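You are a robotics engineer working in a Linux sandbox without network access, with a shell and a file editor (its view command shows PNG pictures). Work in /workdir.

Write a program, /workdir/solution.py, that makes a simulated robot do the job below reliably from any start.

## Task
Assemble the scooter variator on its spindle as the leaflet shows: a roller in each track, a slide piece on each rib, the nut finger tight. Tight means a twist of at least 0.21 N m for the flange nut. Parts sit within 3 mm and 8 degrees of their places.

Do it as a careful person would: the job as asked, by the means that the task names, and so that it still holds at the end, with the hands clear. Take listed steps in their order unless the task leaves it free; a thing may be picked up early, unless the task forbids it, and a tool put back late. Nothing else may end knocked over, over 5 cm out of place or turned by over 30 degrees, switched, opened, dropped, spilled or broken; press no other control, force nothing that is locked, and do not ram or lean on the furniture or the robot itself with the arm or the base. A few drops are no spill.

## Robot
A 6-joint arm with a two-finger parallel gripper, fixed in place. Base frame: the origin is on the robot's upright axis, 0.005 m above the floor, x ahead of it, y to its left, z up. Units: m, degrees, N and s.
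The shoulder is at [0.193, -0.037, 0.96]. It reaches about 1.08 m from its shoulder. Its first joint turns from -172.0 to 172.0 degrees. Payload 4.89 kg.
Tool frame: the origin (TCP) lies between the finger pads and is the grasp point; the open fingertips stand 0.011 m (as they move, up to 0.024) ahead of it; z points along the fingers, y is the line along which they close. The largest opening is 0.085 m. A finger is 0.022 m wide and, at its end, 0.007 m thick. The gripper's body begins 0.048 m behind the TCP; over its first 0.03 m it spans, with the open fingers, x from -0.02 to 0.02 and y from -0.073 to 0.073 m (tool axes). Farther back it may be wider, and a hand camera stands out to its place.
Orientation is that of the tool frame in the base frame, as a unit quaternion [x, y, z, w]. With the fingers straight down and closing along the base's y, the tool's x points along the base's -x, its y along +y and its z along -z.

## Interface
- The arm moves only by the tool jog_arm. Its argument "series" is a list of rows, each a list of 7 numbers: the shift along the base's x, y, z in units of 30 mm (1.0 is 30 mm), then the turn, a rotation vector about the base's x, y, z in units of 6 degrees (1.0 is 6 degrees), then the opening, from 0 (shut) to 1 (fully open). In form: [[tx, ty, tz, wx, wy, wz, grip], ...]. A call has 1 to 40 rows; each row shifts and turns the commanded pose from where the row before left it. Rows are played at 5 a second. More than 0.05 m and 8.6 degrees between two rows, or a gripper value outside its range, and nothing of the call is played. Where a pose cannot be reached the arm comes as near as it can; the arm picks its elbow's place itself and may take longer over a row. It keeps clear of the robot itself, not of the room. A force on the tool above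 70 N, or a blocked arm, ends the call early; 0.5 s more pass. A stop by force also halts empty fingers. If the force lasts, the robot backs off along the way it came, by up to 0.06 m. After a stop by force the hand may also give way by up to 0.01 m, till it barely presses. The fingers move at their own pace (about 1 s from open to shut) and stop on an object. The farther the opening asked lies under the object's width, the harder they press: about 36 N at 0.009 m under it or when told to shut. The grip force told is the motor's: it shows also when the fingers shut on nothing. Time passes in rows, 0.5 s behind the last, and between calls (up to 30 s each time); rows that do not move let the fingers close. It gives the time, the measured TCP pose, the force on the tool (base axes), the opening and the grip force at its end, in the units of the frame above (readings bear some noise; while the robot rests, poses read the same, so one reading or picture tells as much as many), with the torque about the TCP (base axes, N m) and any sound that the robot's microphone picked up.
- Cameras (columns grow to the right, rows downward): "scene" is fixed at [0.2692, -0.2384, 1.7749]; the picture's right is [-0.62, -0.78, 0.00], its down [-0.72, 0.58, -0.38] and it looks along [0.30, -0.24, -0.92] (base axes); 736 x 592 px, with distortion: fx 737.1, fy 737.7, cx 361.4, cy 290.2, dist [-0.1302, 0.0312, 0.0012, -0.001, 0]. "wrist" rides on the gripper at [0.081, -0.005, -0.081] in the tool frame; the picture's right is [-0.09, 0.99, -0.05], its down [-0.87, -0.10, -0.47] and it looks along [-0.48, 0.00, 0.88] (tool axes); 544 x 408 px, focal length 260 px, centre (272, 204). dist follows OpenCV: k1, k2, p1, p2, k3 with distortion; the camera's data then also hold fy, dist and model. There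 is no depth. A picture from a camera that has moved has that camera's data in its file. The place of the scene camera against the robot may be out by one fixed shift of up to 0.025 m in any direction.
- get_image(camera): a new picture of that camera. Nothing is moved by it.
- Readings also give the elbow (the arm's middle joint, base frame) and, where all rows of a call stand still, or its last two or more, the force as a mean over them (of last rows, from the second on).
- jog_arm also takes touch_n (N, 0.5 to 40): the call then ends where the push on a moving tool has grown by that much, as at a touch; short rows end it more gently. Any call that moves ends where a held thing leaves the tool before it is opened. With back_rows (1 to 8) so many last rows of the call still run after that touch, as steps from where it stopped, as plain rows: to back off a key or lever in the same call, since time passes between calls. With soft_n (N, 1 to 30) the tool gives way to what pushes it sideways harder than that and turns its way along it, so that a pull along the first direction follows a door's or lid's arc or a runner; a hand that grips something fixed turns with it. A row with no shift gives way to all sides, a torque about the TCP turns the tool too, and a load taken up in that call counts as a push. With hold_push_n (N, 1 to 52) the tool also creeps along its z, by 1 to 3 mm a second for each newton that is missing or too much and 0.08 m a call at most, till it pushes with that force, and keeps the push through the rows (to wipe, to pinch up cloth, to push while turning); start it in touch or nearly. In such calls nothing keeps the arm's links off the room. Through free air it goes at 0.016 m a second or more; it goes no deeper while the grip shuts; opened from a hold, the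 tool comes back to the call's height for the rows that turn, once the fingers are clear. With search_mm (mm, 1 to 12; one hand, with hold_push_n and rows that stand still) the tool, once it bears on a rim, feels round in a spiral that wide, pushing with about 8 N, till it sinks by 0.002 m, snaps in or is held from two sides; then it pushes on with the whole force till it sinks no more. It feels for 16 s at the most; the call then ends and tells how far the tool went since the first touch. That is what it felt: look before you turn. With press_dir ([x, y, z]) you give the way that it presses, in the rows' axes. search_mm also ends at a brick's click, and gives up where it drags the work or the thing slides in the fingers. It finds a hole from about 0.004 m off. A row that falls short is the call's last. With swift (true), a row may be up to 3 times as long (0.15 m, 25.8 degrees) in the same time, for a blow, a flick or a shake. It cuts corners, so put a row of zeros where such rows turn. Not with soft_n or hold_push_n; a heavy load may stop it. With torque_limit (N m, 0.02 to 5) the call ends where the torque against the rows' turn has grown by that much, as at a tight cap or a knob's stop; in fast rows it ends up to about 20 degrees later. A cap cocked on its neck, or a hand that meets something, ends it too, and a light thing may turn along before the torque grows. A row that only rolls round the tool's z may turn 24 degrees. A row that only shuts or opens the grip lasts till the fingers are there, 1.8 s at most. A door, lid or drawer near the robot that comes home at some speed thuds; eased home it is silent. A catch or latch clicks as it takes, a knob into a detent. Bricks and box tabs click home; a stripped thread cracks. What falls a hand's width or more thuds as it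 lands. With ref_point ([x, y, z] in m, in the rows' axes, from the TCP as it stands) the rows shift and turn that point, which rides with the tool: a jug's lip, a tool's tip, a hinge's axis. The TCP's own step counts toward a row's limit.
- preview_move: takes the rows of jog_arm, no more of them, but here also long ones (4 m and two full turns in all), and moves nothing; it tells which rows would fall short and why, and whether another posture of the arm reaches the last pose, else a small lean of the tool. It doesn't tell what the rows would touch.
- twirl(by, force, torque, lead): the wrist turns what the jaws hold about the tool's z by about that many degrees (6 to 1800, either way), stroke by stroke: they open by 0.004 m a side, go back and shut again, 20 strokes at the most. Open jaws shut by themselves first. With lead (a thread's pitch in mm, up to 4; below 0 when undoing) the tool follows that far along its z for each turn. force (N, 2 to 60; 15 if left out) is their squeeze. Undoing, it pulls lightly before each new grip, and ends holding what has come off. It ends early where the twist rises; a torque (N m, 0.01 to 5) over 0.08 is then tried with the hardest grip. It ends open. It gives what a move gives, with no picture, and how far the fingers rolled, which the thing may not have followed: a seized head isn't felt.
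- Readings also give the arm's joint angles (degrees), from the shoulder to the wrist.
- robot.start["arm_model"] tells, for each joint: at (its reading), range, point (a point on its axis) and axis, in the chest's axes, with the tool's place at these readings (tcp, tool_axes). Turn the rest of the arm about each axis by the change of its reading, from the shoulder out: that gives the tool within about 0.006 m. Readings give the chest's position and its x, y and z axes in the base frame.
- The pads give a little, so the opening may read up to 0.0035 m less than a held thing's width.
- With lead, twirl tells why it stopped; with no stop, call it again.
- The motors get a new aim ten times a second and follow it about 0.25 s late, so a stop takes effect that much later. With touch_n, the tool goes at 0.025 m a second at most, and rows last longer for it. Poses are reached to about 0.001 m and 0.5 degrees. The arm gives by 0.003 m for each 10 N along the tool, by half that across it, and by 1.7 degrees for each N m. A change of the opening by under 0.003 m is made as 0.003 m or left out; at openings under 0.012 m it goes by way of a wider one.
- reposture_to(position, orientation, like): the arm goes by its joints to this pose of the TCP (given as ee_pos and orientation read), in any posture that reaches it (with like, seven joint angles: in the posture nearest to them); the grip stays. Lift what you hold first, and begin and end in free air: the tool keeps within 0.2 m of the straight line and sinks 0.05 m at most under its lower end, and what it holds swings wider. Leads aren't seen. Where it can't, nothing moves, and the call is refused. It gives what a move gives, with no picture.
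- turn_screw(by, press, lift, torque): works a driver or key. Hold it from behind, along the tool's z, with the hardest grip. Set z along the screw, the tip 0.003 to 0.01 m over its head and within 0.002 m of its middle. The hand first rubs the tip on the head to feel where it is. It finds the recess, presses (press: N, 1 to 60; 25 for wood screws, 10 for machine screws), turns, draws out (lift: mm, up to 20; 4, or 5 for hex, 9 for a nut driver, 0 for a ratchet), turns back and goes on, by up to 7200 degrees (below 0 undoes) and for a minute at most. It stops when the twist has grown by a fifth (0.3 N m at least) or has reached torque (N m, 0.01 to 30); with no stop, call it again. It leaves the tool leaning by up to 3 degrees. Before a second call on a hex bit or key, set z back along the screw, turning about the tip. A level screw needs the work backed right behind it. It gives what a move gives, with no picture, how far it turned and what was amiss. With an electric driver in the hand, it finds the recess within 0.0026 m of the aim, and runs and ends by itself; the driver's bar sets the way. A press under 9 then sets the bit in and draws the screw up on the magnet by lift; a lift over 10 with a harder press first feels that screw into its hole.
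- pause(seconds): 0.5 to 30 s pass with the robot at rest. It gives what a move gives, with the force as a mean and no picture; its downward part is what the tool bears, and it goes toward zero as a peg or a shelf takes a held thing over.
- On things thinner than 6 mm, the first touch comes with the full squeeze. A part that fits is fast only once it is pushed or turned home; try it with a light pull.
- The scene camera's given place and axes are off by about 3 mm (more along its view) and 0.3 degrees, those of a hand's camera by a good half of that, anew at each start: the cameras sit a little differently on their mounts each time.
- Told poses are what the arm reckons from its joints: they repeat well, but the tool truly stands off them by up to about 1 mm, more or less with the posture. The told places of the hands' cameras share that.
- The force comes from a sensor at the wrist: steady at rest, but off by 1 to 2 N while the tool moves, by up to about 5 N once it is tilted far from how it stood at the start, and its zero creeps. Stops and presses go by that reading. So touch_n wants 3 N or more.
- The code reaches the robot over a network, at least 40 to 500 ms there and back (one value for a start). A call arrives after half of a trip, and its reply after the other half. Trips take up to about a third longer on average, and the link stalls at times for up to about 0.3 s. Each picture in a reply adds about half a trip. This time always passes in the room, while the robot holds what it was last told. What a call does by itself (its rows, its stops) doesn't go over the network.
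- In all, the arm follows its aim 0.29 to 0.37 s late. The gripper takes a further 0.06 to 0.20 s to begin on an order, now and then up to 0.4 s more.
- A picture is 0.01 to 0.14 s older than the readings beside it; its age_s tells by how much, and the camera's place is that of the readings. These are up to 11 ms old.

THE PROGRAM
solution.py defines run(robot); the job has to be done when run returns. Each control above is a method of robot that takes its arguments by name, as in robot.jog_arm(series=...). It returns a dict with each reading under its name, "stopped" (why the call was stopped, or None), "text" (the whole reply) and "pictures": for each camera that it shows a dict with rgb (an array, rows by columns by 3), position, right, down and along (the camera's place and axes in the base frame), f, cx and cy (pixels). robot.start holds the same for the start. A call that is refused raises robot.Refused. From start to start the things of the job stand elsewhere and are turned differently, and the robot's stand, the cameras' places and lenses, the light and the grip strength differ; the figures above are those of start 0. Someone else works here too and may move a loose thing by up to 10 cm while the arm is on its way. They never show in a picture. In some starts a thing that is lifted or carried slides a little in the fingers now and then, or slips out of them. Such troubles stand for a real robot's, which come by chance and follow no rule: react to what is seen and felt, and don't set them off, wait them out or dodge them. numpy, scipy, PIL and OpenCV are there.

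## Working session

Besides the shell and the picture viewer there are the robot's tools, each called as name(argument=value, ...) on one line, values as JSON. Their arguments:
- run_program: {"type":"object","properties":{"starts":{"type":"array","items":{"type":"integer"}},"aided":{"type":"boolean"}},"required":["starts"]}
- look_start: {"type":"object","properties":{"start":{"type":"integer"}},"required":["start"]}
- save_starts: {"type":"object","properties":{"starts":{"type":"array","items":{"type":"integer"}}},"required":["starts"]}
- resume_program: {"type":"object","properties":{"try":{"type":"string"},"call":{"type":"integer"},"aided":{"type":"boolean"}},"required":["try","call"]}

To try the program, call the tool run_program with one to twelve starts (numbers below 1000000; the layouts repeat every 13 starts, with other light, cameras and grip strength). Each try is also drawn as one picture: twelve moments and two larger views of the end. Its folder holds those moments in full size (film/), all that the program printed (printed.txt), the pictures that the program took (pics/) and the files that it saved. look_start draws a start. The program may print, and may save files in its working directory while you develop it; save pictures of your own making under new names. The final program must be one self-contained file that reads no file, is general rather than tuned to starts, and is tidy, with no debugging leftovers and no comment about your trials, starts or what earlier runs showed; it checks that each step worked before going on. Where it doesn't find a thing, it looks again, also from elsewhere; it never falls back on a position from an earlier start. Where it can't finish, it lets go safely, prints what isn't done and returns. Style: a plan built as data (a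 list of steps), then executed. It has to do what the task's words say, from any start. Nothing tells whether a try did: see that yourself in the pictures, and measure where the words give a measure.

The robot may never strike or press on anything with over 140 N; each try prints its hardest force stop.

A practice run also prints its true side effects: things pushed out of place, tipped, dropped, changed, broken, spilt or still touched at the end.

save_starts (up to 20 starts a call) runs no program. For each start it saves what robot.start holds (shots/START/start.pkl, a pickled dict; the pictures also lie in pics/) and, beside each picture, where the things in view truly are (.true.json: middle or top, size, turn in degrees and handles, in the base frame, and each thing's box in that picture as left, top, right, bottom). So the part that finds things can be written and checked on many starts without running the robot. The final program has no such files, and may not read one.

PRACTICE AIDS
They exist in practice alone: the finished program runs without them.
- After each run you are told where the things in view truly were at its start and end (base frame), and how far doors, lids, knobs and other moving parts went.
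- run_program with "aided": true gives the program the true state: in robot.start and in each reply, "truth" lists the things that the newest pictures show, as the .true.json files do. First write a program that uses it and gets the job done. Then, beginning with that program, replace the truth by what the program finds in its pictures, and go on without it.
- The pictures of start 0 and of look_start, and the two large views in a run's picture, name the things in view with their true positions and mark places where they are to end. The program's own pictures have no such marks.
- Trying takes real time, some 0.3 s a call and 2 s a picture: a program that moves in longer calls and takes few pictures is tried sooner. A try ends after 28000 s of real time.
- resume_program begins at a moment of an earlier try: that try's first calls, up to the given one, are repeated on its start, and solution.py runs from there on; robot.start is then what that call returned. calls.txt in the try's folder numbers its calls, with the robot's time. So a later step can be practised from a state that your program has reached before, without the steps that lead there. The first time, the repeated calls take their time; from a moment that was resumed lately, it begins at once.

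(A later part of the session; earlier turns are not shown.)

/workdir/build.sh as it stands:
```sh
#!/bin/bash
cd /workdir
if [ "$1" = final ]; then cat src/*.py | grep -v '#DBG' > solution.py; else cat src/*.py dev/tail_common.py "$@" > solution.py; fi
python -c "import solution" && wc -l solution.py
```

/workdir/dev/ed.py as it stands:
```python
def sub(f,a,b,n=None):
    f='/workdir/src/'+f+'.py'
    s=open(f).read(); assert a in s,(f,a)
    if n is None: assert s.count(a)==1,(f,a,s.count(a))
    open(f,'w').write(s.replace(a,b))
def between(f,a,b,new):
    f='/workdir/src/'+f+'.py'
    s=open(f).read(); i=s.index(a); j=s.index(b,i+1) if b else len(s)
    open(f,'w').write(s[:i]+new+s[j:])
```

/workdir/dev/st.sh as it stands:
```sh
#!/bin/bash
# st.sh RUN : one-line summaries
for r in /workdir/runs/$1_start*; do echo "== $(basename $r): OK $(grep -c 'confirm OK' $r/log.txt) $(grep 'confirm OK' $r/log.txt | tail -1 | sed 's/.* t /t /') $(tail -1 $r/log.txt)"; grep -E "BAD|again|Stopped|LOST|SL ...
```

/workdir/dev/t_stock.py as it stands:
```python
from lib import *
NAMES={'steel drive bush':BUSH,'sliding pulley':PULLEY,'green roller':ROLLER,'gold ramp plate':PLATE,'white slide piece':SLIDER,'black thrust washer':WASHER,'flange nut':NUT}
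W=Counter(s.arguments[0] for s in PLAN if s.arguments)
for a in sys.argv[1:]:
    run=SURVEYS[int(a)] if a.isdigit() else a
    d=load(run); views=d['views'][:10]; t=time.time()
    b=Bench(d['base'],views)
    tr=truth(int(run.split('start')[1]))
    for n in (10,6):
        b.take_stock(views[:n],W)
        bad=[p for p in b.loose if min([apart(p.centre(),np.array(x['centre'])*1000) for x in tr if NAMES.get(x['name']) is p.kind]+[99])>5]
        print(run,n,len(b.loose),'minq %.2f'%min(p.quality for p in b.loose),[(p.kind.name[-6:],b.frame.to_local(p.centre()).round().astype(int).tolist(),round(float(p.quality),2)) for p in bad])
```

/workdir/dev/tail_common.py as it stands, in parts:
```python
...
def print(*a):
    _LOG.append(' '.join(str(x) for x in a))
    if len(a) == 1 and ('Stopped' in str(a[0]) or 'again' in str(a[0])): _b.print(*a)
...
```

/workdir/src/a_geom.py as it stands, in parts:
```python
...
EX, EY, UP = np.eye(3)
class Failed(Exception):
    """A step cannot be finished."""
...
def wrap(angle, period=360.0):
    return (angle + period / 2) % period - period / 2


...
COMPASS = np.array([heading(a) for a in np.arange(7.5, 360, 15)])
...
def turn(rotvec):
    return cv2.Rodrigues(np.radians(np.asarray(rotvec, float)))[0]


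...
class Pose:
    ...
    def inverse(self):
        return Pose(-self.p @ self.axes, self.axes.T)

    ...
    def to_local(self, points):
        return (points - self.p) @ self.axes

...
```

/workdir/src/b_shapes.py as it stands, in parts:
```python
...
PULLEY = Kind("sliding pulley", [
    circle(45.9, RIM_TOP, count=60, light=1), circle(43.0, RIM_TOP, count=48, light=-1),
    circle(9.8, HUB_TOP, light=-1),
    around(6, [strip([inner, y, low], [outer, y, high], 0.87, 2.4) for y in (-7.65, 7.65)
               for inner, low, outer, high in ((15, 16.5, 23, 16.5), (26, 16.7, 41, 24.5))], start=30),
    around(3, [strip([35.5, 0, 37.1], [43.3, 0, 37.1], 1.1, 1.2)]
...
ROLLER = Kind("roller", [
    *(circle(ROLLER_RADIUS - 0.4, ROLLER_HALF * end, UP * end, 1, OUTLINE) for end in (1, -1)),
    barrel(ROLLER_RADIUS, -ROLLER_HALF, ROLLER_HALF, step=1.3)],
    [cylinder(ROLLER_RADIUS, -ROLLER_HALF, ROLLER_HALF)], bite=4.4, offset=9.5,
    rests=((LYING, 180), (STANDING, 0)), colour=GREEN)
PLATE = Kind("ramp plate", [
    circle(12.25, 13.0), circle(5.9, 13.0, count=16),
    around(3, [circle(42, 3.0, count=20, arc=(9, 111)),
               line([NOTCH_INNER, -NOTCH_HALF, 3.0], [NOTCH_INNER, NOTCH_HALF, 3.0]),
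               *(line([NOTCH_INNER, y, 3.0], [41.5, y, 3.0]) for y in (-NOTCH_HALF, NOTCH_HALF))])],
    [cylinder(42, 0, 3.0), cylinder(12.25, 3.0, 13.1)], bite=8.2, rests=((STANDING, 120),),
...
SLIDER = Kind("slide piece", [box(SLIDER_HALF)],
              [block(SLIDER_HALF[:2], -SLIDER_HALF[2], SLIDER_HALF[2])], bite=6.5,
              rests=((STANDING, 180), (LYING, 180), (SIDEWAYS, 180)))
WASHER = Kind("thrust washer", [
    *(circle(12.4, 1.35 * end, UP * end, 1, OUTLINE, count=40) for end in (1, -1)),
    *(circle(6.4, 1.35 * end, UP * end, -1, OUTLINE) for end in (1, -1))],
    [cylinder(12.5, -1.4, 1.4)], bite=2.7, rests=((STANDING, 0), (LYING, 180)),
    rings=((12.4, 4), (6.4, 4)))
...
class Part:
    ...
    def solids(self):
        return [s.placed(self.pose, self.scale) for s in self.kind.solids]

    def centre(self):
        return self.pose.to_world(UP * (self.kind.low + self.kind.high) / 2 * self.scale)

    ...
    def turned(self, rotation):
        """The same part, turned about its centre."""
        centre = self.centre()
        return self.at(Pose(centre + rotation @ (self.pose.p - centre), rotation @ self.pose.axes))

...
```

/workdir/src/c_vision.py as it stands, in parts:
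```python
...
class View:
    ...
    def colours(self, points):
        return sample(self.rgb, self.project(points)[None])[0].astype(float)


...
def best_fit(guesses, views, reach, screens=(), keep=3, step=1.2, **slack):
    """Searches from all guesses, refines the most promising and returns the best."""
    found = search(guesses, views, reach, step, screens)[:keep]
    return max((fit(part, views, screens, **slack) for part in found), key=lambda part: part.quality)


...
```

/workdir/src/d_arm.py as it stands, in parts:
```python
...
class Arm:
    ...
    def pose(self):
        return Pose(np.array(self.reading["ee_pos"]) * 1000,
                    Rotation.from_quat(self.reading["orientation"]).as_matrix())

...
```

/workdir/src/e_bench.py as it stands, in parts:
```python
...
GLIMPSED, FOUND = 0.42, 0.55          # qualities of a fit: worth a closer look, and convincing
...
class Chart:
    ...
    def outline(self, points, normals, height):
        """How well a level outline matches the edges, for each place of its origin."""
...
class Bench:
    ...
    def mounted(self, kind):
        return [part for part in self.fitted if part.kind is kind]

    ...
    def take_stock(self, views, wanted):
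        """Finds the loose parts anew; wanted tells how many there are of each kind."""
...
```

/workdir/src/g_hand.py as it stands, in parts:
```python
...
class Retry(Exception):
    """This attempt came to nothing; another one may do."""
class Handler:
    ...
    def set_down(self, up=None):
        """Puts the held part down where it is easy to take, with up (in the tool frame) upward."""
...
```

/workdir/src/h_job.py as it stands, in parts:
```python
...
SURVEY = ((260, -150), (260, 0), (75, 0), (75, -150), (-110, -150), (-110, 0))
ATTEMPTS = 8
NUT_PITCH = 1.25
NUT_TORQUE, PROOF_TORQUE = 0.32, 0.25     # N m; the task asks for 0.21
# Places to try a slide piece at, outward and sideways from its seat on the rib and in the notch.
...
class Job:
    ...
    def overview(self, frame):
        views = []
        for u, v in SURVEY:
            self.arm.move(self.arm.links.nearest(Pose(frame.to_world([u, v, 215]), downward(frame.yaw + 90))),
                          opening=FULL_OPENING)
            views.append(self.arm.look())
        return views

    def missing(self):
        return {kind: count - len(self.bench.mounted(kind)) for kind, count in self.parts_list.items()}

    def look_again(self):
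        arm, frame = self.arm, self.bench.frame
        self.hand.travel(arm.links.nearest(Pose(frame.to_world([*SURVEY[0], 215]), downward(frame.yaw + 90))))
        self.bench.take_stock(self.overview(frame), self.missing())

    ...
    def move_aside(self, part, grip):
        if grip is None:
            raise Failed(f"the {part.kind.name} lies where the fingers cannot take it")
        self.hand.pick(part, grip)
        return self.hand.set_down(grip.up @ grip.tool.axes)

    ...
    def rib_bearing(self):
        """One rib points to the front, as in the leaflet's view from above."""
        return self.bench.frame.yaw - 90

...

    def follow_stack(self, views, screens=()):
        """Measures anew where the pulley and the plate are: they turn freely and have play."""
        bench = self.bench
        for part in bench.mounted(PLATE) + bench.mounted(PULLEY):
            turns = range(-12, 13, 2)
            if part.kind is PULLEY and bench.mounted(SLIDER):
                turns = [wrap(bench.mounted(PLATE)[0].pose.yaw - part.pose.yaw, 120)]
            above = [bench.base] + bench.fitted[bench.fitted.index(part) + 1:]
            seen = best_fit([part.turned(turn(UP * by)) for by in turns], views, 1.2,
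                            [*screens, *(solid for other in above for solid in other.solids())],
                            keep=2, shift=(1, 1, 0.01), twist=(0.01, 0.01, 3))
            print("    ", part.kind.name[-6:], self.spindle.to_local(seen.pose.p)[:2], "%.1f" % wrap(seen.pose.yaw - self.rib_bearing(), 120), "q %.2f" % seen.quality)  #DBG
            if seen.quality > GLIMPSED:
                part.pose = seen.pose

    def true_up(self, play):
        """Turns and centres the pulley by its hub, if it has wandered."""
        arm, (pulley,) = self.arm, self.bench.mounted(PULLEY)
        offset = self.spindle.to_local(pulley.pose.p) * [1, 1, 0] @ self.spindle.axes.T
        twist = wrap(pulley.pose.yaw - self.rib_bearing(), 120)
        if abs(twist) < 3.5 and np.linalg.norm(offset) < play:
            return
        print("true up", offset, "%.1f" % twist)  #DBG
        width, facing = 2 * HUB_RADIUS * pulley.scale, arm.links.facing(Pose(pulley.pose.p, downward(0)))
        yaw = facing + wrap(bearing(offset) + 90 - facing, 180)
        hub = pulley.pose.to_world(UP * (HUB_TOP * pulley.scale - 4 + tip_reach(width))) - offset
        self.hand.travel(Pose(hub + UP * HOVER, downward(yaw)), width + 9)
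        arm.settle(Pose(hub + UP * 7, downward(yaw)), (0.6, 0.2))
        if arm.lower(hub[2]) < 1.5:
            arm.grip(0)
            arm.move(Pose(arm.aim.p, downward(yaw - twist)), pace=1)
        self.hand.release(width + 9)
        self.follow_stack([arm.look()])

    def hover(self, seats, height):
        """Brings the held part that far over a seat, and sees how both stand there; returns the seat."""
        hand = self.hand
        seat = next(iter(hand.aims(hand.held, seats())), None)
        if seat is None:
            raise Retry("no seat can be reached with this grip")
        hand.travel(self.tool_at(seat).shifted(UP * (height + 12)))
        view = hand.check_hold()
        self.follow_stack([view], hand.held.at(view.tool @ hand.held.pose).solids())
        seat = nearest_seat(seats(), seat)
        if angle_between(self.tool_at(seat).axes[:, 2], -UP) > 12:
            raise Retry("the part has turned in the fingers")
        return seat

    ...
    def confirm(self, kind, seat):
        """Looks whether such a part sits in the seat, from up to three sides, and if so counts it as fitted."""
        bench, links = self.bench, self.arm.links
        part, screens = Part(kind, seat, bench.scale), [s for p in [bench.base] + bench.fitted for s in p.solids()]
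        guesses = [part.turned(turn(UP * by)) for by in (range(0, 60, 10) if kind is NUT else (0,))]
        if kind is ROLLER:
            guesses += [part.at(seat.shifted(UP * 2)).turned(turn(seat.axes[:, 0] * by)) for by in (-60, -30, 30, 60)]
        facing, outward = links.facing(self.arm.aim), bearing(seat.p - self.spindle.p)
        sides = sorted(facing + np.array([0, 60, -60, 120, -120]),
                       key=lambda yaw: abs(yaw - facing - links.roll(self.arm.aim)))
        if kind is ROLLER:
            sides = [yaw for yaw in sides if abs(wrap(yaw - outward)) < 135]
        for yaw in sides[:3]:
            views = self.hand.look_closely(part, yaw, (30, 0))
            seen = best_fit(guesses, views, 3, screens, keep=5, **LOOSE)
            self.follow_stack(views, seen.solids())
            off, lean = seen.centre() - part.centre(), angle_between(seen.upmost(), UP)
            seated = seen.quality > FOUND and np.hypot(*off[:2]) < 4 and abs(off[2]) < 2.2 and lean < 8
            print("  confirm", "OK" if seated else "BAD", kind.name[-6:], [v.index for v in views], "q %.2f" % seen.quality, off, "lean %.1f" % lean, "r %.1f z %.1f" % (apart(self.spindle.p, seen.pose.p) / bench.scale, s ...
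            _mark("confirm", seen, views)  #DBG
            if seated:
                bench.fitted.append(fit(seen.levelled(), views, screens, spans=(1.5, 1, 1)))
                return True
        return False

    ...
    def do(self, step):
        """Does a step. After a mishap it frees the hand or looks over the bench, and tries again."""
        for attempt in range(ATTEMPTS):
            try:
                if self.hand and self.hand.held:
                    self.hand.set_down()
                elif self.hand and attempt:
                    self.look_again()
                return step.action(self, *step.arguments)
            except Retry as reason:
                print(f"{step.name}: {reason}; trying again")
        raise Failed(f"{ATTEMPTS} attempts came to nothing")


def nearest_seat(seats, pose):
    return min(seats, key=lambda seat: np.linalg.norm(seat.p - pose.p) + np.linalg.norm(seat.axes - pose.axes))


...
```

```bash
cd /workdir/dev && python - <<'E'
from ed import *
between('h_job','    def follow_stack','    def true_up','''    def follow_stack(self, views, screens=(), span=12):
        """Measures anew where the pulley and the plate are: they turn freely and have play."""
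        bench = self.bench
        for part in bench.mounted(PLATE) + bench.mounted(PULLEY):
            turns = range(-span, span + 1, 2)
            if part.kind is PULLEY and bench.mounted(PLATE):
                lag = wrap(bench.mounted(PLATE)[0].pose.yaw - part.pose.yaw, 120)
                turns = [lag] if bench.mounted(SLIDER) else lag + np.arange(-8, 9, 2)
            above = [bench.base] + bench.fitted[bench.fitted.index(part) + 1:]
            seen = best_fit([part.turned(turn(UP * by)) for by in turns], views, 1.2,
                            [*screens, *(solid for other in above for solid in other.solids())],
                            shift=(1, 1, 0.01), twist=(0.01, 0.01, 3))
            print("    ", part.kind.name[-6:], self.spindle.to_local(seen.pose.p)[:2], "%.1f" % wrap(seen.pose.yaw - self.rib_bearing(), 120), "q %.2f" % seen.quality)  #DBG
            if seen.quality > GLIMPSED:
                for rider in bench.mounted(ROLLER if part.kind is PULLEY else SLIDER):
                    rider.pose = seen.pose @ part.pose.inverse() @ rider.pose
                part.pose = seen.pose

''')
sub('h_job','''        self.bench.take_stock(self.overview(frame), self.missing())''','''        views = self.overview(frame)
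        self.follow_stack(views, span=60)
        self.bench.take_stock(views, self.missing())''')
sub('h_job','''                    self.hand.set_down()
                elif self.hand and attempt:''','''                    self.hand.set_down()
                if self.hand and attempt:''')
sub('h_job','''            seated = seen.quality > FOUND and np.hypot(*off[:2]) < 4 and abs(off[2]) < 2.2 and lean < 8
''','''            seated = (seen.quality > SEATED and np.hypot(*off[:2]) < 4 and abs(off[2]) < 2.2 and lean < 8
                      and (kind is not WASHER or darkens_hub(seen, views)))
''')
sub('h_job','''def nearest_seat(seats, pose):''','''def darkens_hub(washer, views):
    """Whether that ring is the black washer: the gold hub under it has the same outline."""
    top = washer.centre() + UP * WASHER.high
    ring, plate = ([np.median(view.colours(top + points), 0) + 5 for view in views]
                   for points in (COMPASS * 9.5, COMPASS * 24 - UP * 12))
    return np.mean(np.log(np.divide(ring, plate)) @ [1.3, 0, -1]) < -0.22


def nearest_seat(seats, pose):''')
sub('h_job','''ATTEMPTS = 8
''','''ATTEMPTS = 8
SEATED = 0.5                  # the quality of fit that confirms a part in its seat
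''')
E
cd /workdir && grep -h "^     pulley\|^      plate" runs/01[34]*/log.txt | awk '{print $1,$NF}' | sort | awk '{a[$1]=a[$1]" "$2} END{for(k in a) print k, substr(a[k],1,200)}'; grep -h "confirm BAD" runs/01[234]*/log.txt | cut -c1-130; ./build.sh && cd dev && (python t_grips.py 0 1 2 3 4 5 6 > /tmp/a.txt & python t_grips.py 7 8 9 10 11 12 > /tmp/b.txt; wait; cat /tmp/a.txt /tmp/b.txt)
```

```text
plate  0.60 0.62 0.62 0.62 0.65 0.65 0.65 0.66 0.67 0.67 0.68 0.69 0.69 0.70 0.71 0.71 0.72 0.73 0.73 0.73 0.74 0.75 0.75 0.76 0.77 0.78 0.78 0.79 0.79 0.80 0.81 0.83
pulley  0.29 0.30 0.30 0.31 0.31 0.32 0.32 0.32 0.42 0.44 0.44 0.45 0.48 0.50 0.50 0.52 0.56 0.56 0.57 0.58 0.58 0.59 0.59 0.59 0.60 0.60 0.61 0.61 0.61 0.61 0.62 0.62 0.62 0.62 0.63 0.63 0.63 0.63 0.64 0.64
  confirm BAD roller [46, 47] q 0.45 [-1.92 -1.57  2.31] lean 0.0 r 22.6 z 59.3 t 419.9
  confirm BAD roller [48, 49] q 0.78 [-1.43 -1.26  2.48] lean 12.0 r 22.3 z 59.4 t 426.8
  confirm BAD roller [28, 29] q 0.34 [-1.19 -0.39 -0.03] lean 0.7 r 21.4 z 56.4 t 185.7
  confirm BAD roller [30, 31] q 0.36 [-1.49 -0.06 -1.13] lean 1.3 r 21.5 z 55.3 t 191.0
  confirm BAD roller [32, 33] q 0.44 [-0.45 -0.62  0.99] lean 2.3 r 21.6 z 57.5 t 197.8
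  confirm BAD roller [40, 41] q 0.44 [ 0.32 -1.1   0.93] lean 1.0 r 21.8 z 57.4 t 227.3
  confirm BAD roller [42, 43] q 0.39 [ 0.67 -2.16  0.48] lean 1.7 r 21.2 z 56.9 t 232.7
  confirm BAD roller [44, 45] q 0.38 [-0.97 -0.53 -0.97] lean 0.6 r 21.5 z 55.5 t 237.9
  confirm BAD roller [50, 51] q 0.36 [ 0.01 -1.07 -0.06] lean 0.5 r 21.6 z 56.4 t 298.4
  confirm BAD roller [52, 53] q 0.35 [-1.   -1.21 -0.79] lean 1.2 r 20.9 z 55.7 t 303.6
  confirm BAD roller [54, 55] q 0.35 [ 0.06 -0.95  0.57] lean 0.4 r 21.7 z 57.0 t 310.4
  confirm BAD e bush [14, 15] q 0.53 [-0.12  0.47  0.23] lean 1.5 r 0.9 z 38.2 t 108.0
  confirm BAD ge nut [139, 140] q 0.71 [-0.39 -0.49 -2.23] lean 2.5 r 1.0 z 84.3 t 1111.5
  confirm BAD ge nut [141, 142] q 0.69 [ 0.56 -0.22 -2.23] lean 2.1 r 0.7 z 84.3 t 1117.0
  confirm BAD ge nut [143, 144] q 0.70 [-0.13 -0.25 -2.43] lean 3.0 r 0.6 z 84.1 t 1124.0
  confirm BAD e bush [14, 15] q 0.55 [ 1.01 -0.34 -0.44] lean 0.8 r 1.2 z 37.6 t 103.2
  confirm BAD roller [46, 47] q 0.54 [1.13 0.65 0.23] lean 1.0 r 21.2 z 56.7 t 313.9
1938 solution.py
stock [] 14 of 14
  bedded [ 0.    0.   -0.42] 1.7 [17.23 -0.93 13.02]
0 13.7 2.8 [(washer, [197, -36, 13], tilt, 8, F, 0, [0, 0, 21])]
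stock [] 14 of 14
  bedded [ 0.    0.   -0.64] 12.7 [45.15 20.92 13.81]
1 14.5 4.0 [(washer, [224, -14, 14], tilt, 13, F, 0, [0, 0, 23])]
stock [] 14 of 14
  bedded [ 0.    0.   -0.73] 2.0 [35.5  -2.46 12.87]
2 14.5 3.2 [(roller, [-148, 28, 10], tilt, 0, -, 35, [2, 0, 23]), ( piece, [-42, -47, 14], tilt, 0, -, 10, [-3, 0, 24]), (washer, [215, -38, 13], tilt, 7, F, 0, [0, 0, 21])]
stock [] 14 of 14
  bedded [ 0.    0.   -0.98] 2.9 [65.85  6.55 12.94]
3 14.0 3.0 [(washer, [245, -28, 13], tilt, 7, F, 0, [-4, 0, 21])]
stock [] 14 of 14
  bedded [ 0.    0.   -0.62] 2.0 [53.68  1.32 13.31]
4 14.1 9.3 [(roller, [270, 83, 8], tilt, 0, -, 35, [1, 0, 22]), ( piece, [-3, 55, 14], tilt, 0, -, 10, [7, 0, 20]), (washer, [233, -33, 13], tilt, 9, F, 0, [-9, 0, 21])]
stock [] 14 of 14
  bedded [ 0.    0.   -0.24] 2.7 [-18.53  36.37  12.58]
5 14.4 7.4 [(roller, [220, 108, 7], tilt, 90, F, 10, [-10, 0, 27]), (roller, [-19, 53, 13], tilt, 90, -, None, None), ( plate, [-178, 56, 6], tilt, 0, -, 20, [1, 0, 22]), (washer, [161, 1, 13], tilt, 6, F, 0, [0, 0, 21])]
stock [] 14 of 14
  bedded [0.   0.   0.31] 3.8 [21.16 58.4  13.54]
6 12.3 3.9 [(roller, [227, 164, 8], tilt, 90, F, 10, [-9, 0, 27]), ( plate, [-162, 36, 6], tilt, 0, -, 10, [0, 0, 22]), (washer, [201, 23, 13], tilt, 10, F, 0, [0, 0, 23])]
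stock [('slidin', np.float64(0.56))] 14 of 14
  bedded [ 0.    0.   -0.32] 5.5 [-30.72  29.24  13.18]
7 14.2 3.8 [(roller, [-32, 48, 14], tilt, 90, F, 10, [9, 0, 27]), (washer, [149, -5, 13], tilt, 8, F, 0, [9, 0, 21])]
stock [] 14 of 14
  bedded [ 0.    0.   -0.24] 2.9 [-38.15   0.91  13.17]
8 14.7 5.3 [(roller, [341, -54, 7], tilt, 90, -, 10, [0, 0, 21]), ( plate, [-161, 76, 6], tilt, 0, -, 10, [0, 0, 22]), ( piece, [-53, -12, 14], tilt, 0, -, 10, [-7, 0, 21]), ( piece, [314, 48, 8], tilt, 0, -, 10, [0, 0, 21]), (washer, [142, -34, 13], tilt, 8, F, 0, [-9, 0, 21]), (ge nut, [333, -119, 6], tilt, 0, -, 10, [0, 0, 22])]
stock [('roller', np.float64(0.59))] 14 of 14
  bedded [0.   0.   0.07] 5.5 [26.04  0.15 13.12]
9 14.3 4.1 [( piece, [25, -119, 6], tilt, 90, -, 0, [0, 0, 20]), (washer, [206, -35, 13], tilt, 8, F, 0, [-7, 0, 21])]
stock [] 14 of 14
  bedded [ 0.    0.   -0.49] 2.1 [-33.05  53.27  12.89]
10 13.8 6.7 [(roller, [-27, -46, 13], tilt, 90, -, 10, [-6, 0, 25]), (washer, [147, 18, 13], tilt, 8, F, 0, [0, 0, 21])]
stock [] 14 of 14
  bedded [ 0.    0.   -0.31] 2.8 [35.84 -4.37 12.67]
11 14.1 4.0 [(roller, [48, 35, 14], tilt, 90, -, 10, [3, 0, 25]), ( plate, [-168, 89, 7], tilt, 0, -, 10, [0, 0, 22]), (washer, [216, -39, 13], tilt, 7, F, 0, [-4, 0, 21])]
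stock [] 14 of 14
  bedded [ 0.    0.   -0.32] 1.6 [-36.42  58.29  13.59]
12 14.3 4.1 [(roller, [-222, 77, 8], tilt, 90, F, 20, [-10, 0, 27]), (roller, [52, 0, 14], tilt, 90, F, 10, [-9, 0, 27]), (washer, [143, 23, 14], tilt, 10, F, 0, [0, 0, 23])]
```

```bash
cd /workdir/dev && (python t_stock.py 0 1 2 3 4 5 6 012_start3 > /tmp/a.txt & python t_stock.py 7 8 9 10 11 12 013_start12 > /tmp/b.txt; wait; cat /tmp/a.txt /tmp/b.txt | grep -v "^stock")
```

```text
008_start0 10 14 minq 0.70 []
008_start0 6 14 minq 0.70 []
008_start1 10 14 minq 0.76 []
008_start1 6 14 minq 0.73 []
008_start2 10 14 minq 0.73 []
008_start2 6 14 minq 0.73 []
007_start3 10 14 minq 0.74 []
007_start3 6 14 minq 0.72 []
008_start4 10 14 minq 0.75 []
008_start4 6 14 minq 0.74 []
008_start5 10 14 minq 0.77 []
008_start5 6 14 minq 0.77 []
008_start6 10 14 minq 0.70 []
008_start6 6 14 minq 0.67 []
012_start3 10 14 minq 0.71 []
012_start3 6 14 minq 0.68 []
008_start7 10 14 minq 0.56 []
008_start7 6 14 minq 0.55 []
007_start8 10 14 minq 0.64 []
007_start8 6 14 minq 0.60 []
008_start9 10 14 minq 0.59 []
008_start9 6 14 minq 0.61 []
008_start10 10 14 minq 0.73 []
008_start10 6 14 minq 0.73 []
008_start11 10 14 minq 0.68 []
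008_start11 6 14 minq 0.65 []
008_start12 10 14 minq 0.74 []
008_start12 6 14 minq 0.71 []
013_start12 10 14 minq 0.74 []
013_start12 6 14 minq 0.72 []
```

```bash
cd /workdir/dev && python - <<'E'
from ed import *
sub('h_job','-UP) > 12:','-UP) > 16:')
sub('h_job','''            raise Failed(f"the {part.kind.name} lies where the fingers cannot take it")''','''            raise Retry(f"the {part.kind.name} lies where the fingers cannot take it")''')
E
cd .. && ./build.sh
```

```text
1938 solution.py
```

run_program(starts=[14,15,17,19,20,21,22,23])

```text
start 14: the program ran to its end; ended at 829 s after 437 calls; force stops 0; side effects: none; picture: runs/017_start14/film.png
truly, at the start (base frame, m): steel drive bush middle [0.787, -0.077, 0.764], turned 10.0 degrees; sliding pulley middle [0.686, 0.299, 0.766], turned 136.0 degrees; green roller middle [0.869, 0.126, 0.755], turned 58.0 degrees; green roller middle [0.666, 0.2, 0.755], turned 177.0 degrees; green roller middle [0.697, -0.173, 0.755], turned 112.0 degrees; green roller middle [0.568, 0.05, 0.755], turned -171.0 degrees; green roller middle [0.755, -0.115, 0.755], turned -134.0 degrees; green roller middle [0.843, 0.051, 0.755], turned 169.0 degrees; gold ramp plate middle [0.835, 0.359, 0.754], turned 45.0 degrees; white slide piece middle [0.653, -0.061, 0.765], turned -161.0 degrees; white slide piece middle [0.545, -0.018, 0.755], turned 156.0 degrees; white slide piece middle [0.599, 0.316, 0.755], turned 56.0 degrees; black thrust washer middle [0.695, -0.035, 0.762], turned -109.0 degrees; flange nut middle [0.643, 0.421, 0.753], turned 150.0 degrees
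truly, at the end (base frame, m): sliding pulley middle [0.745, 0.183, 0.803], turned 140.0 degrees; gold ramp plate middle [0.746, 0.184, 0.824], turned 19.0 degrees; white slide piece middle [0.71, 0.19, 0.821], turned 169.0 degrees; white slide piece middle [0.758, 0.15, 0.821], turned -70.0 degrees; white slide piece middle [0.768, 0.21, 0.821], turned 50.0 degrees; black thrust washer middle [0.746, 0.184, 0.831], turned -94.0 degrees; flange nut middle [0.745, 0.184, 0.839], turned -104.0 degrees; scooter variator leaflet middle [0.992, 0.084, 0.878], turned -99.0 degrees
roller 5 into a track: the part slipped out of the fingers; trying again

start 15: the program ran to its end; ended at 831 s after 428 calls; force stops 0; side effects: none; picture: runs/017_start15/film.png
truly, at the start (base frame, m): steel drive bush middle [0.663, 0.124, 0.75], turned 86.0 degrees; sliding pulley middle [0.778, 0.23, 0.752], turned -98.0 degrees; green roller middle [0.625, -0.231, 0.741], turned -143.0 degrees; green roller middle [0.642, 0.048, 0.741], turned -15.0 degrees; green roller middle [0.68, -0.232, 0.741], turned 162.0 degrees; green roller middle [0.861, 0.182, 0.743], turned 114.0 degrees; green roller middle [0.771, -0.173, 0.751], turned -173.0 degrees; green roller middle [0.922, 0.081, 0.741], turned 170.0 degrees; gold ramp plate middle [0.899, 0.18, 0.74], turned -93.0 degrees; white slide piece middle [0.953, 0.17, 0.741], turned -68.0 degrees; white slide piece middle [0.775, 0.096, 0.747], turned -124.0 degrees; white slide piece middle [0.779, -0.095, 0.751], turned -69.0 degrees; black thrust washer middle [0.723, -0.156, 0.746], turned -92.0 degrees; flange nut middle [0.7, 0.259, 0.739], turned 42.0 degrees
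truly, at the end (base frame, m): sliding pulley middle [0.81, 0.044, 0.792], turned -106.0 degrees; gold ramp plate middle [0.809, 0.044, 0.813], turned -106.0 degrees; white slide piece middle [0.819, 0.007, 0.811], turned -76.0 degrees; white slide piece middle [0.773, 0.055, 0.811], turned 164.0 degrees; white slide piece middle [0.837, 0.07, 0.811], turned 44.0 degrees; black thrust washer middle [0.809, 0.043, 0.822], turned -76.0 degrees; flange nut middle [0.81, 0.044, 0.83], turned 64.0 degrees; scooter variator leaflet middle [1.037, -0.067, 0.864], turned -107.0 degrees

start 17: the program ran to its end; ended at 994 s after 460 calls; force stops 0; side effects: none; picture: runs/017_start17/film.png
truly, at the start (base frame, m): steel drive bush middle [0.62, 0.097, 0.758], turned 99.0 degrees; sliding pulley middle [0.633, 0.399, 0.761], turned -140.0 degrees; green roller middle [0.725, 0.079, 0.759], turned 56.0 degrees; green roller middle [0.77, 0.164, 0.759], turned 6.0 degrees; green roller middle [0.925, 0.155, 0.749], turned -106.0 degrees; green roller middle [0.899, -0.009, 0.749], turned -9.0 degrees; green roller middle [0.619, 0.181, 0.749], turned -61.0 degrees; green roller middle [0.833, 0.33, 0.755], turned -138.0 degrees; gold ramp plate middle [0.88, 0.398, 0.748], turned -92.0 degrees; white slide piece middle [0.686, 0.208, 0.749], turned -70.0 degrees; white slide piece middle [0.853, 0.258, 0.755], turned -38.0 degrees; white slide piece middle [0.696, 0.244, 0.749], turned 109.0 degrees; black thrust washer middle [0.751, 0.037, 0.754], turned -99.0 degrees; flange nut middle [0.686, 0.305, 0.747], turned -3.0 degrees
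truly, at the end (base frame, m): sliding pulley middle [0.796, 0.268, 0.801], turned 147.0 degrees; gold ramp plate middle [0.796, 0.269, 0.822], turned -93.0 degrees; white slide piece middle [0.813, 0.235, 0.82], turned -63.0 degrees; white slide piece middle [0.816, 0.3, 0.82], turned 57.0 degrees; white slide piece middle [0.758, 0.27, 0.82], turned 178.0 degrees; black thrust washer middle [0.796, 0.269, 0.831], turned -84.0 degrees; flange nut middle [0.796, 0.269, 0.839], turned 56.0 degrees; scooter variator leaflet middle [1.065, 0.205, 0.864], turned -94.0 degrees
roller 2 into a track: the part slipped out of the fingers; trying again

start 19: the program ran to its end; ended at 684 s after 362 calls; force stops 0; side effects: none; picture: runs/017_start19/film.png
truly, at the start (base frame, m): steel drive bush middle [0.716, 0.271, 0.764], turned -63.0 degrees; sliding pulley middle [0.753, 0.411, 0.766], turned 13.0 degrees; green roller middle [0.686, -0.066, 0.755], turned 65.0 degrees; green roller middle [0.748, 0.211, 0.755], turned 94.0 degrees; green roller middle [0.989, -0.016, 0.755], turned -35.0 degrees; green roller middle [0.673, 0.125, 0.755], turned -59.0 degrees; green roller middle [0.665, 0.011, 0.755], turned 129.0 degrees; green roller middle [0.703, 0.241, 0.755], turned -120.0 degrees; gold ramp plate middle [0.907, 0.385, 0.754], turned -102.0 degrees; white slide piece middle [0.659, 0.214, 0.755], turned -134.0 degrees; white slide piece middle [0.823, -0.061, 0.755], turned -144.0 degrees; white slide piece middle [0.938, 0.19, 0.755], turned -126.0 degrees; black thrust washer middle [0.85, 0.026, 0.76], turned -76.0 degrees; flange nut middle [0.865, 0.311, 0.753], turned 120.0 degrees
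truly, at the end (base frame, m): steel drive bush middle [0.853, 0.228, 0.802], turned -79.0 degrees; sliding pulley middle [0.853, 0.228, 0.805], turned 21.0 degrees; green roller middle [0.857, 0.249, 0.805], turned 84.0 degrees; green roller middle [0.85, 0.207, 0.805], turned 80.0 degrees; green roller middle [0.87, 0.214, 0.805], turned 143.0 degrees; green roller middle [0.833, 0.22, 0.805], turned 19.0 degrees; green roller middle [0.837, 0.241, 0.805], turned -38.0 degrees; green roller middle [0.806, 0.274, 0.761], turned -128.0 degrees; gold ramp plate middle [0.907, 0.385, 0.754], turned -102.0 degrees; white slide piece middle [0.659, 0.214, 0.755], turned -134.0 degrees; white slide piece middle [0.823, -0.061, 0.755], turned -144.0 degrees; white slide piece middle [0.938, 0.19, 0.755], turned -126.0 degrees; black thrust washer middle [0.85, 0.026, 0.76], turned -76.0 degrees; flange nut middle [0.865, 0.311, 0.753], turned 120.0 degrees; scooter variator leaflet middle [1.119, 0.228, 0.87], turned -91.0 degrees
roller 2 into a track: the part slipped out of the fingers; trying again
Stopped: no roller could be found and taken

start 20: the program ran to its end; ended at 608 s after 352 calls; force stops 0; side effects: none; picture: runs/017_start20/film.png
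truly, at the start (base frame, m): steel drive bush middle [0.684, 0.228, 0.751], turned -46.0 degrees; sliding pulley middle [0.73, 0.341, 0.754], turned 169.0 degrees; green roller middle [0.62, 0.099, 0.742], turned -2.0 degrees; green roller middle [0.818, 0.015, 0.752], turned -10.0 degrees; green roller middle [0.656, -0.16, 0.742], turned -165.0 degrees; green roller middle [0.835, 0.293, 0.742], turned 34.0 degrees; green roller middle [0.92, 0.194, 0.742], turned 1.0 degrees; green roller middle [0.865, 0.215, 0.748], turned 18.0 degrees; gold ramp plate middle [0.84, 0.358, 0.741], turned -30.0 degrees; white slide piece middle [0.656, 0.259, 0.742], turned 134.0 degrees; white slide piece middle [0.663, -0.104, 0.742], turned -94.0 degrees; white slide piece middle [0.656, 0.146, 0.742], turned -94.0 degrees; black thrust washer middle [0.778, 0.046, 0.748], turned -113.0 degrees; flange nut middle [0.692, 0.186, 0.74], turned -144.0 degrees
truly, at the end (base frame, m): steel drive bush middle [0.812, 0.191, 0.79], turned -61.0 degrees; sliding pulley middle [0.813, 0.191, 0.793], turned 140.0 degrees; green roller middle [0.816, 0.212, 0.793], turned -100.0 degrees; green roller middle [0.809, 0.169, 0.793], turned -100.0 degrees; green roller middle [0.792, 0.184, 0.792], turned 20.0 degrees; green roller middle [0.795, 0.206, 0.792], turned 140.0 degrees; green roller middle [0.834, 0.199, 0.792], turned -160.0 degrees; gold ramp plate middle [0.84, 0.358, 0.741], turned -30.0 degrees; white slide piece middle [0.656, 0.259, 0.742], turned 134.0 degrees; white slide piece middle [0.663, -0.104, 0.742], turned -94.0 degrees; white slide piece middle [0.656, 0.146, 0.742], turned -94.0 degrees; black thrust washer middle [0.778, 0.046, 0.748], turned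 -113.0 degrees; flange nut middle [0.692, 0.186, 0.74], turned -144.0 degrees; scooter variator leaflet middle [1.065, 0.114, 0.857], turned -95.0 degrees
Stopped: no roller could be found and taken

start 21: the program ran to its end; ended at 1164 s after 594 calls; force stops 0; side effects: none; picture: runs/017_start21/film.png
truly, at the start (base frame, m): steel drive bush middle [0.314, 0.598, 0.752], turned -74.0 degrees; sliding pulley middle [0.123, 0.493, 0.754], turned 177.0 degrees; green roller middle [0.211, 0.553, 0.743], turned -59.0 degrees; green roller middle [0.128, 0.768, 0.743], turned 38.0 degrees; green roller middle [0.246, 0.579, 0.743], turned -94.0 degrees; green roller middle [0.406, 0.875, 0.743], turned 148.0 degrees; green roller middle [0.328, 0.794, 0.753], turned -76.0 degrees; green roller middle [0.259, 0.627, 0.743], turned 5.0 degrees; gold ramp plate middle [-0.008, 0.565, 0.742], turned 37.0 degrees; white slide piece middle [0.128, 0.594, 0.749], turned -21.0 degrees; white slide piece middle [0.072, 0.709, 0.743], turned 178.0 degrees; white slide piece middle [0.31, 0.919, 0.743], turned -80.0 degrees; black thrust washer middle [0.268, 0.732, 0.749], turned 40.0 degrees; flange nut middle [0.452, 0.829, 0.742], turned 164.0 degrees; scooter variator leaflet middle [-0.014, 0.854, 0.862], turned 63.0 degrees
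truly, at the end (base frame, m): sliding pulley middle [0.152, 0.643, 0.792], turned 169.0 degrees; gold ramp plate middle [0.153, 0.643, 0.813], turned 49.0 degrees; white slide piece middle [0.119, 0.631, 0.81], turned -161.0 degrees; white slide piece middle [0.159, 0.678, 0.81], turned 79.0 degrees; white slide piece middle [0.18, 0.619, 0.81], turned -41.0 degrees; black thrust washer middle [0.152, 0.643, 0.821], turned 66.0 degrees; flange nut middle [0.152, 0.643, 0.828], turned -50.0 degrees; scooter variator leaflet middle [-0.014, 0.854, 0.862], turned 63.0 degrees
slide piece 2 onto a rib: the part did not go into its seat; trying again

start 22: the program ran to its end; ended at 728 s after 353 calls; force stops 0; side effects: none; picture: runs/017_start22/film.png
truly, at the start (base frame, m): steel drive bush middle [0.54, -0.32, 0.767], turned 90.0 degrees; sliding pulley middle [0.542, -0.225, 0.769], turned 127.0 degrees; green roller middle [0.67, -0.376, 0.763], turned -167.0 degrees; green roller middle [0.648, -0.207, 0.76], turned 48.0 degrees; green roller middle [0.533, -0.554, 0.767], turned -126.0 degrees; green roller middle [0.494, -0.452, 0.757], turned 57.0 degrees; green roller middle [0.715, -0.42, 0.758], turned 136.0 degrees; green roller middle [0.414, -0.436, 0.758], turned 2.0 degrees; gold ramp plate middle [0.687, -0.221, 0.757], turned -91.0 degrees; white slide piece middle [0.448, -0.5, 0.758], turned 62.0 degrees; white slide piece middle [0.501, -0.421, 0.758], turned 28.0 degrees; white slide piece middle [0.482, -0.358, 0.758], turned 75.0 degrees; black thrust washer middle [0.571, -0.613, 0.763], turned -73.0 degrees; flange nut middle [0.495, -0.399, 0.756], turned -112.0 degrees
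truly, at the end (base frame, m): steel drive bush middle [0.611, -0.408, 0.806], turned 90.0 degrees; sliding pulley middle [0.611, -0.408, 0.808], turned 149.0 degrees; green roller middle [0.67, -0.376, 0.763], turned -167.0 degrees; green roller middle [0.592, -0.419, 0.808], turned -149.0 degrees; green roller middle [0.611, -0.431, 0.808], turned -92.0 degrees; green roller middle [0.63, -0.398, 0.808], turned 28.0 degrees; green roller middle [0.593, -0.397, 0.808], turned -31.0 degrees; green roller middle [0.611, -0.386, 0.808], turned -91.0 degrees; gold ramp plate middle [0.687, -0.221, 0.757], turned -91.0 degrees; white slide piece middle [0.448, -0.5, 0.758], turned 62.0 degrees; white slide piece middle [0.501, -0.421, 0.758], turned 28.0 degrees; white slide piece middle [0.482, -0.358, 0.758], turned 75.0 degrees; black thrust washer middle [0.571, -0.613, 0.763], turned -73.0 degrees; flange nut middle [0.495, -0.399, 0.756], turned -112.0 degrees; scooter variator leaflet middle [0.863, -0.443, 0.879], turned -90.0 degrees
roller 2 into a track: the fingers did not close on the part as planned; trying again
Stopped: no roller could be found and taken

start 23: the program ran to its end; ended at 713 s after 398 calls; force stops 0; side effects: va roller4 on the floor; picture: runs/017_start23/film.png
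truly, at the start (base frame, m): steel drive bush middle [0.771, 0.212, 0.758], turned 152.0 degrees; sliding pulley middle [0.664, 0.215, 0.76], turned -13.0 degrees; green roller middle [0.903, 0.204, 0.749], turned -160.0 degrees; green roller middle [0.695, -0.17, 0.749], turned 114.0 degrees; green roller middle [0.791, -0.081, 0.759], turned -30.0 degrees; green roller middle [0.923, 0.167, 0.749], turned -144.0 degrees; green roller middle [0.756, 0.124, 0.755], turned 96.0 degrees; green roller middle [0.718, 0.123, 0.749], turned -152.0 degrees; gold ramp plate middle [0.821, 0.28, 0.748], turned -76.0 degrees; white slide piece middle [0.805, 0.249, 0.752], turned 86.0 degrees; white slide piece middle [0.937, -0.181, 0.75], turned 135.0 degrees; white slide piece middle [0.631, 0.114, 0.75], turned -145.0 degrees; black thrust washer middle [0.862, -0.028, 0.755], turned -111.0 degrees; flange nut middle [0.916, 0.099, 0.748], turned 25.0 degrees
truly, at the end (base frame, m): steel drive bush middle [0.807, 0.11, 0.795], turned 155.0 degrees; sliding pulley middle [0.807, 0.11, 0.798], turned -74.0 degrees; green roller middle [0.793, 0.096, 0.798], turned 45.0 degrees; green roller middle [0.787, 0.115, 0.798], turned -17.0 degrees; green roller middle [0.822, 0.125, 0.798], turned 48.0 degrees; green roller middle [0.802, 0.131, 0.798], turned -75.0 degrees; green roller middle [0.813, 0.09, 0.798], turned 105.0 degrees; gold ramp plate middle [0.821, 0.28, 0.748], turned -76.0 degrees; white slide piece middle [0.805, 0.249, 0.752], turned 86.0 degrees; white slide piece middle [0.937, -0.181, 0.75], turned 135.0 degrees; white slide piece middle [0.631, 0.114, 0.75], turned -145.0 degrees; black thrust washer middle [0.862, -0.028, 0.755], turned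 -111.0 degrees; flange nut middle [0.916, 0.099, 0.748], turned 25.0 degrees; scooter variator leaflet middle [1.071, 0.149, 0.879], turned -71.0 degrees
sliding pulley over the bush: the part slipped out of the fingers; trying again
roller 2 into a track: the part slipped out of the fingers; trying again
Stopped: no roller could be found and taken
```

```bash
cd /workdir && N=16 W=130 dev/st.sh 017
```

```text
== 017_start14: OK 14 t 825.5 real 629 s, cpu 59 s
  in hand 19 [-0.01 -0.02  3.33] [0.01 0.01 1.64] q 0.15 0.76 px 4.7 open 25.9 SLID
   NOTE the tool went since the first touch [-0.0018, -0.0003, -0.0213] 127.8
   STOP stopped in row 3: it sank and bears again, or is held from two sides; the commanded pose is now the measured o 127.8
  search [-1.09 -0.06  1.22] stopped in row 3: it sank and bears again, or is held from two sides; the commanded pose is now the m
   STOP stopped in row 5: the held thing left the tool; the commanded pose is now the measured one 322.3
LOST stopped in row 5: the held thing left the tool; the commanded pose is now the measured one 322.3 [ -2.12 -90.66  79.35]
roller 5 into a track: the part slipped out of the fingers; trying again
   STOP stopped in row 4: the torque grew by the amount asked; the commanded pose is now the measured one 817.0
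  proof stopped in row 4: the torque grew by the amount asked; the commanded pose is now the measured one 0.01 [0.06, 0.15, 0.02] 
== 017_start15: OK 14 t 827.8 real 624 s, cpu 48 s
  set down [ -75.   -105.      8.27] left 1.0 lean [0. 0. 0.] drop 0.3
   NOTE the tool went since the first touch [0.0, 0.0002, -0.0226] 182.5
   STOP stopped in row 3: it sank and bears again, or is held from two sides; the commanded pose is now the measured o 182.5
  search [0.13 0.14 1.23] stopped in row 3: it sank and bears again, or is held from two sides; the commanded pose is now the meas
   STOP stopped in row 7: the torque grew by the amount asked; the commanded pose is now the measured one 818.9
  proof stopped in row 7: the torque grew by the amount asked; the commanded pose is now the measured one -0.07 [0.16, -0.16, 0.05
== 017_start17: OK 14 t 990.2 real 705 s, cpu 60 s
  set down [ 45.   120.     8.39] left 1.0 lean [0. 0. 0.] drop 0.3
   STOP stopped in row 5: the held thing left the tool; the commanded pose is now the measured one 242.1
LOST stopped in row 5: the held thing left the tool; the commanded pose is now the measured one 242.1 [272.13 106.64  80.09]
roller 2 into a track: the part slipped out of the fingers; trying again
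   STOP stopped in row 6: the torque grew by the amount asked; the commanded pose is now the measured one 980.7
  proof stopped in row 6: the torque grew by the amount asked; the commanded pose is now the measured one 0.05 [0.28, -0.05, -0.13
== 017_start19: OK 7 t 397.8 real 537 s, cpu 132 s
   NOTE heard thud 196.4
   STOP stopped in row 14: the held thing left the tool; the commanded pose is now the measured one 196.4
LOST stopped in row 14: the held thing left the tool; the commanded pose is now the measured one 196.4 [-21.42 -45.35 124.85]
roller 2 into a track: the part slipped out of the fingers; trying again
Stopped: no roller could be found and taken
== 017_start20: OK 7 t 335.7 real 497 s, cpu 121 s
Stopped: no roller could be found and taken
== 017_start21: OK 14 t 1160.7 real 828 s, cpu 60 s
  set down [-105.    15.     7.9] left 1.3 lean [0. 0. 0.] drop 0.6
   NOTE the tool went since the first touch [-0.0004, -0.001, -0.0215] 176.6
   STOP stopped in row 3: it sank and bears again, or is held from two sides; the commanded pose is now the measured o 176.6
  search [-0.38 -0.78  0.33] stopped in row 3: it sank and bears again, or is held from two sides; the commanded pose is now the m
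  set down [195.   120.     7.35] left 1.3 lean [ 9. -5.  0.] drop 0.6
  set down [120.   120.     6.47] left 0.2 lean [8. 6. 0.] drop -0.5
slide piece 2 onto a rib: the part did not go into its seat; trying again
  set down [-105.    45.     7.9] left 1.0 lean [0. 0. 0.] drop 0.3
  set down [195.  120.    7.9] left 0.7 lean [10.  2.  0.] drop 0.0
  set down [195.   120.     6.22] left 0.3 lean [10. -3.  0.] drop -0.4
   STOP stopped in row 6: the torque grew by the amount asked; the commanded pose is now the measured one 1151.0
  proof stopped in row 6: the torque grew by the amount asked; the commanded pose is now the measured one -0.03 [0.16, -0.6, 0.09]
== 017_start22: OK 7 t 432.8 real 544 s, cpu 134 s
roller 2 into a track: the fingers did not close on the part as planned; trying again
Stopped: no roller could be found and taken
== 017_start23: OK 7 t 480.1 real 584 s, cpu 153 s
  set down [  15.   -105.      7.29] left 1.3 lean [0. 0. 0.] drop 0.6
   NOTE the tool went since the first touch [-0.0008, 0.0, 0.0] 123.2
   STOP stopped in row 3: it sank and bears again, or is held from two sides; the commanded pose is now the measured o 123.2
  search [-1.14  0.24  0.87] stopped in row 3: it sank and bears again, or is held from two sides; the commanded pose is now the m
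   NOTE heard thud 150.8
   STOP stopped in row 6: the held thing left the tool; the commanded pose is now the measured one 150.8
LOST stopped in row 6: the held thing left the tool; the commanded pose is now the measured one 150.8 [-97.29 -78.62 157.29]
sliding pulley over the bush: the part slipped out of the fingers; trying again
   NOTE the tool went since the first touch [-0.0003, 0.0012, -0.0214] 217.3
   STOP stopped in row 3: it sank and bears again, or is held from two sides; the commanded pose is now the measured o 217.3
  search [0.01 1.32 0.31] stopped in row 3: it sank and bears again, or is held from two sides; the commanded pose is now the meas
   STOP stopped in row 18: the held thing left the tool; the commanded pose is now the measured one 292.9
LOST stopped in row 18: the held thing left the tool; the commanded pose is now the measured one 292.9 [ 20.39 -40.61 124.79]
roller 2 into a track: the part slipped out of the fingers; trying again
   NOTE heard thud, thud 295.7
  confirm BAD roller [81, 82] q 0.14 [-1.01  2.99  1.94] lean 32.4 r 20.1 z 58.8 t 485.8
```

```bash
cd /workdir && for s in 19 20 22; do echo == $s; grep -vE "^     |bears|in hand|confirm OK" runs/017_start$s/log.txt | grep -B7 -A3 -m1 -E "^stock.*(0 of|[0-9] of)" | head -0; grep -nE "^stock|^inspect roller|width .* for" runs/017_start$s/log.txt | cut -c1-140 | uniq -f1 | head -16; done
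```

```text
== 19
3:stock [] 14 of 14
18:inspect roller [22, 23] q 0.90 moved [0.07 0.12 0.53] foot 0.2 lean 0.7 tilt 89
26:inspect roller [28, 29] q 0.90 moved [-0.52  0.16 -0.32] foot 0.3 lean 0.3 tilt 90
34:stock [] 11 of 11
35:inspect roller [37, 38] q 0.87 moved [-0.05  0.09 -0.13] foot -0.4 lean 0.7 tilt 89
43:inspect roller [43, 44] q 0.87 moved [-0.34 -0.03 -0.45] foot 0.1 lean 0.1 tilt 90
51:inspect roller [49, 50] q 0.86 moved [-0.23 -0.2  -0.51] foot -0.4 lean 0.5 tilt 89
59:inspect roller [55, 56, 57, 58] q 0.85 moved [-1.39 -0.25  0.07] foot 0.4 lean 1.9 tilt 92
68:inspect roller [63, 64] q 0.77 moved [-1.37 -1.98 -0.6 ] foot 6.3 lean 7.4 tilt 7
70:stock [('roller', np.float64(0.55))] 7 of 7
71:inspect roller [71, 72] q 0.70 moved [-1.27 -2.01  1.44] foot 8.2 lean 1.4 tilt 1
73:stock [] 7 of 7
74:inspect roller [79, 80] q 0.75 moved [-1.5  -2.    1.04] foot 8.1 lean 4.8 tilt 5
76:stock [('roller', np.float64(0.59))] 7 of 7
77:inspect roller [87, 88] q 0.68 moved [-1.25 -2.16  0.52] foot 7.9 lean 1.7 tilt 2
79:stock [('roller', np.float64(0.57))] 7 of 7
== 20
3:stock [] 14 of 14
18:inspect roller [22, 23] q 0.86 moved [-0.32 -0.27 -0.  ] foot 0.2 lean 3.6 tilt 94
26:inspect roller [28, 29] q 0.82 moved [-0.3   0.08  0.18] foot -0.1 lean 3.0 tilt 87
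34:inspect roller [34, 35] q 0.85 moved [-0.11 -0.14  0.2 ] foot 10.5 lean 0.8 tilt 89
42:inspect roller [40, 41, 42, 43] q 0.79 moved [-0.19  0.32  0.38] foot 0.6 lean 0.5 tilt 90
52:inspect roller [49, 50] q 0.82 moved [ 0.05  0.09 -0.13] foot 0.1 lean 1.3 tilt 89
62:inspect roller [56, 57] q 0.80 moved [ 0.09  0.03 -0.51] foot 5.5 lean 2.7 tilt 87
64:stock [('roller', np.float64(0.58))] 7 of 7
65:inspect roller [64, 65] q 0.82 moved [-0.12  0.28 -1.01] foot 5.9 lean 2.9 tilt 87
67:stock [('roller', np.float64(0.6))] 7 of 7
68:inspect roller [72, 73] q 0.80 moved [ 0.18 -0.3  -1.14] foot 5.9 lean 2.7 tilt 87
70:stock [('roller', np.float64(0.56))] 7 of 7
71:inspect roller [80, 81] q 0.79 moved [-0.98  1.39  0.65] foot 6.1 lean 0.2 tilt 90
73:stock [('roller', np.float64(0.6))] 7 of 7
74:inspect roller [88, 89] q 0.80 moved [ 0.45 -0.47 -0.89] foot 6.2 lean 1.3 tilt 89
76:stock [('roller', np.float64(0.57))] 7 of 7
== 22
3:stock [] 14 of 14
18:inspect roller [22, 23] q 0.90 moved [ 0.2  -0.15 -0.02] foot -0.2 lean 0.3 tilt 90
26:inspect roller [28, 29] q 0.87 moved [0.47 0.09 0.23] foot 0.1 lean 3.2 tilt 93
28:  width 0.0 for 12.7, left -0.2
31:stock [] 11 of 11
32:inspect roller [36, 37] q 0.90 moved [-0.19 -0.32  0.64] foot 0.4 lean 1.4 tilt 91
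40:inspect roller [42, 43] q 0.88 moved [ 0.21 -0.46 -1.13] foot 1.9 lean 3.7 tilt 86
48:inspect roller [48, 49] q 0.90 moved [ 0.33  0.09 -0.54] foot 0.6 lean 0.1 tilt 90
56:inspect roller [54, 55] q 0.81 moved [ 0.23  0.07 -0.26] foot 9.4 lean 3.5 tilt 87
64:inspect roller [60, 61] q 0.88 moved [-1.04  1.93  0.37] foot 5.2 lean 0.6 tilt 91
66:stock [] 7 of 7
67:inspect roller [68, 69] q 0.88 moved [-0.17  0.9  -2.07] foot 5.3 lean 2.6 tilt 87
69:stock [] 7 of 7
70:inspect roller [76, 77] q 0.88 moved [-0.41  1.36  0.19] foot 5.3 lean 0.6 tilt 91
72:stock [] 7 of 7
73:inspect roller [84, 85] q 0.88 moved [-0.3   0.97 -2.08] foot 5.0 lean 3.1 tilt 87
```

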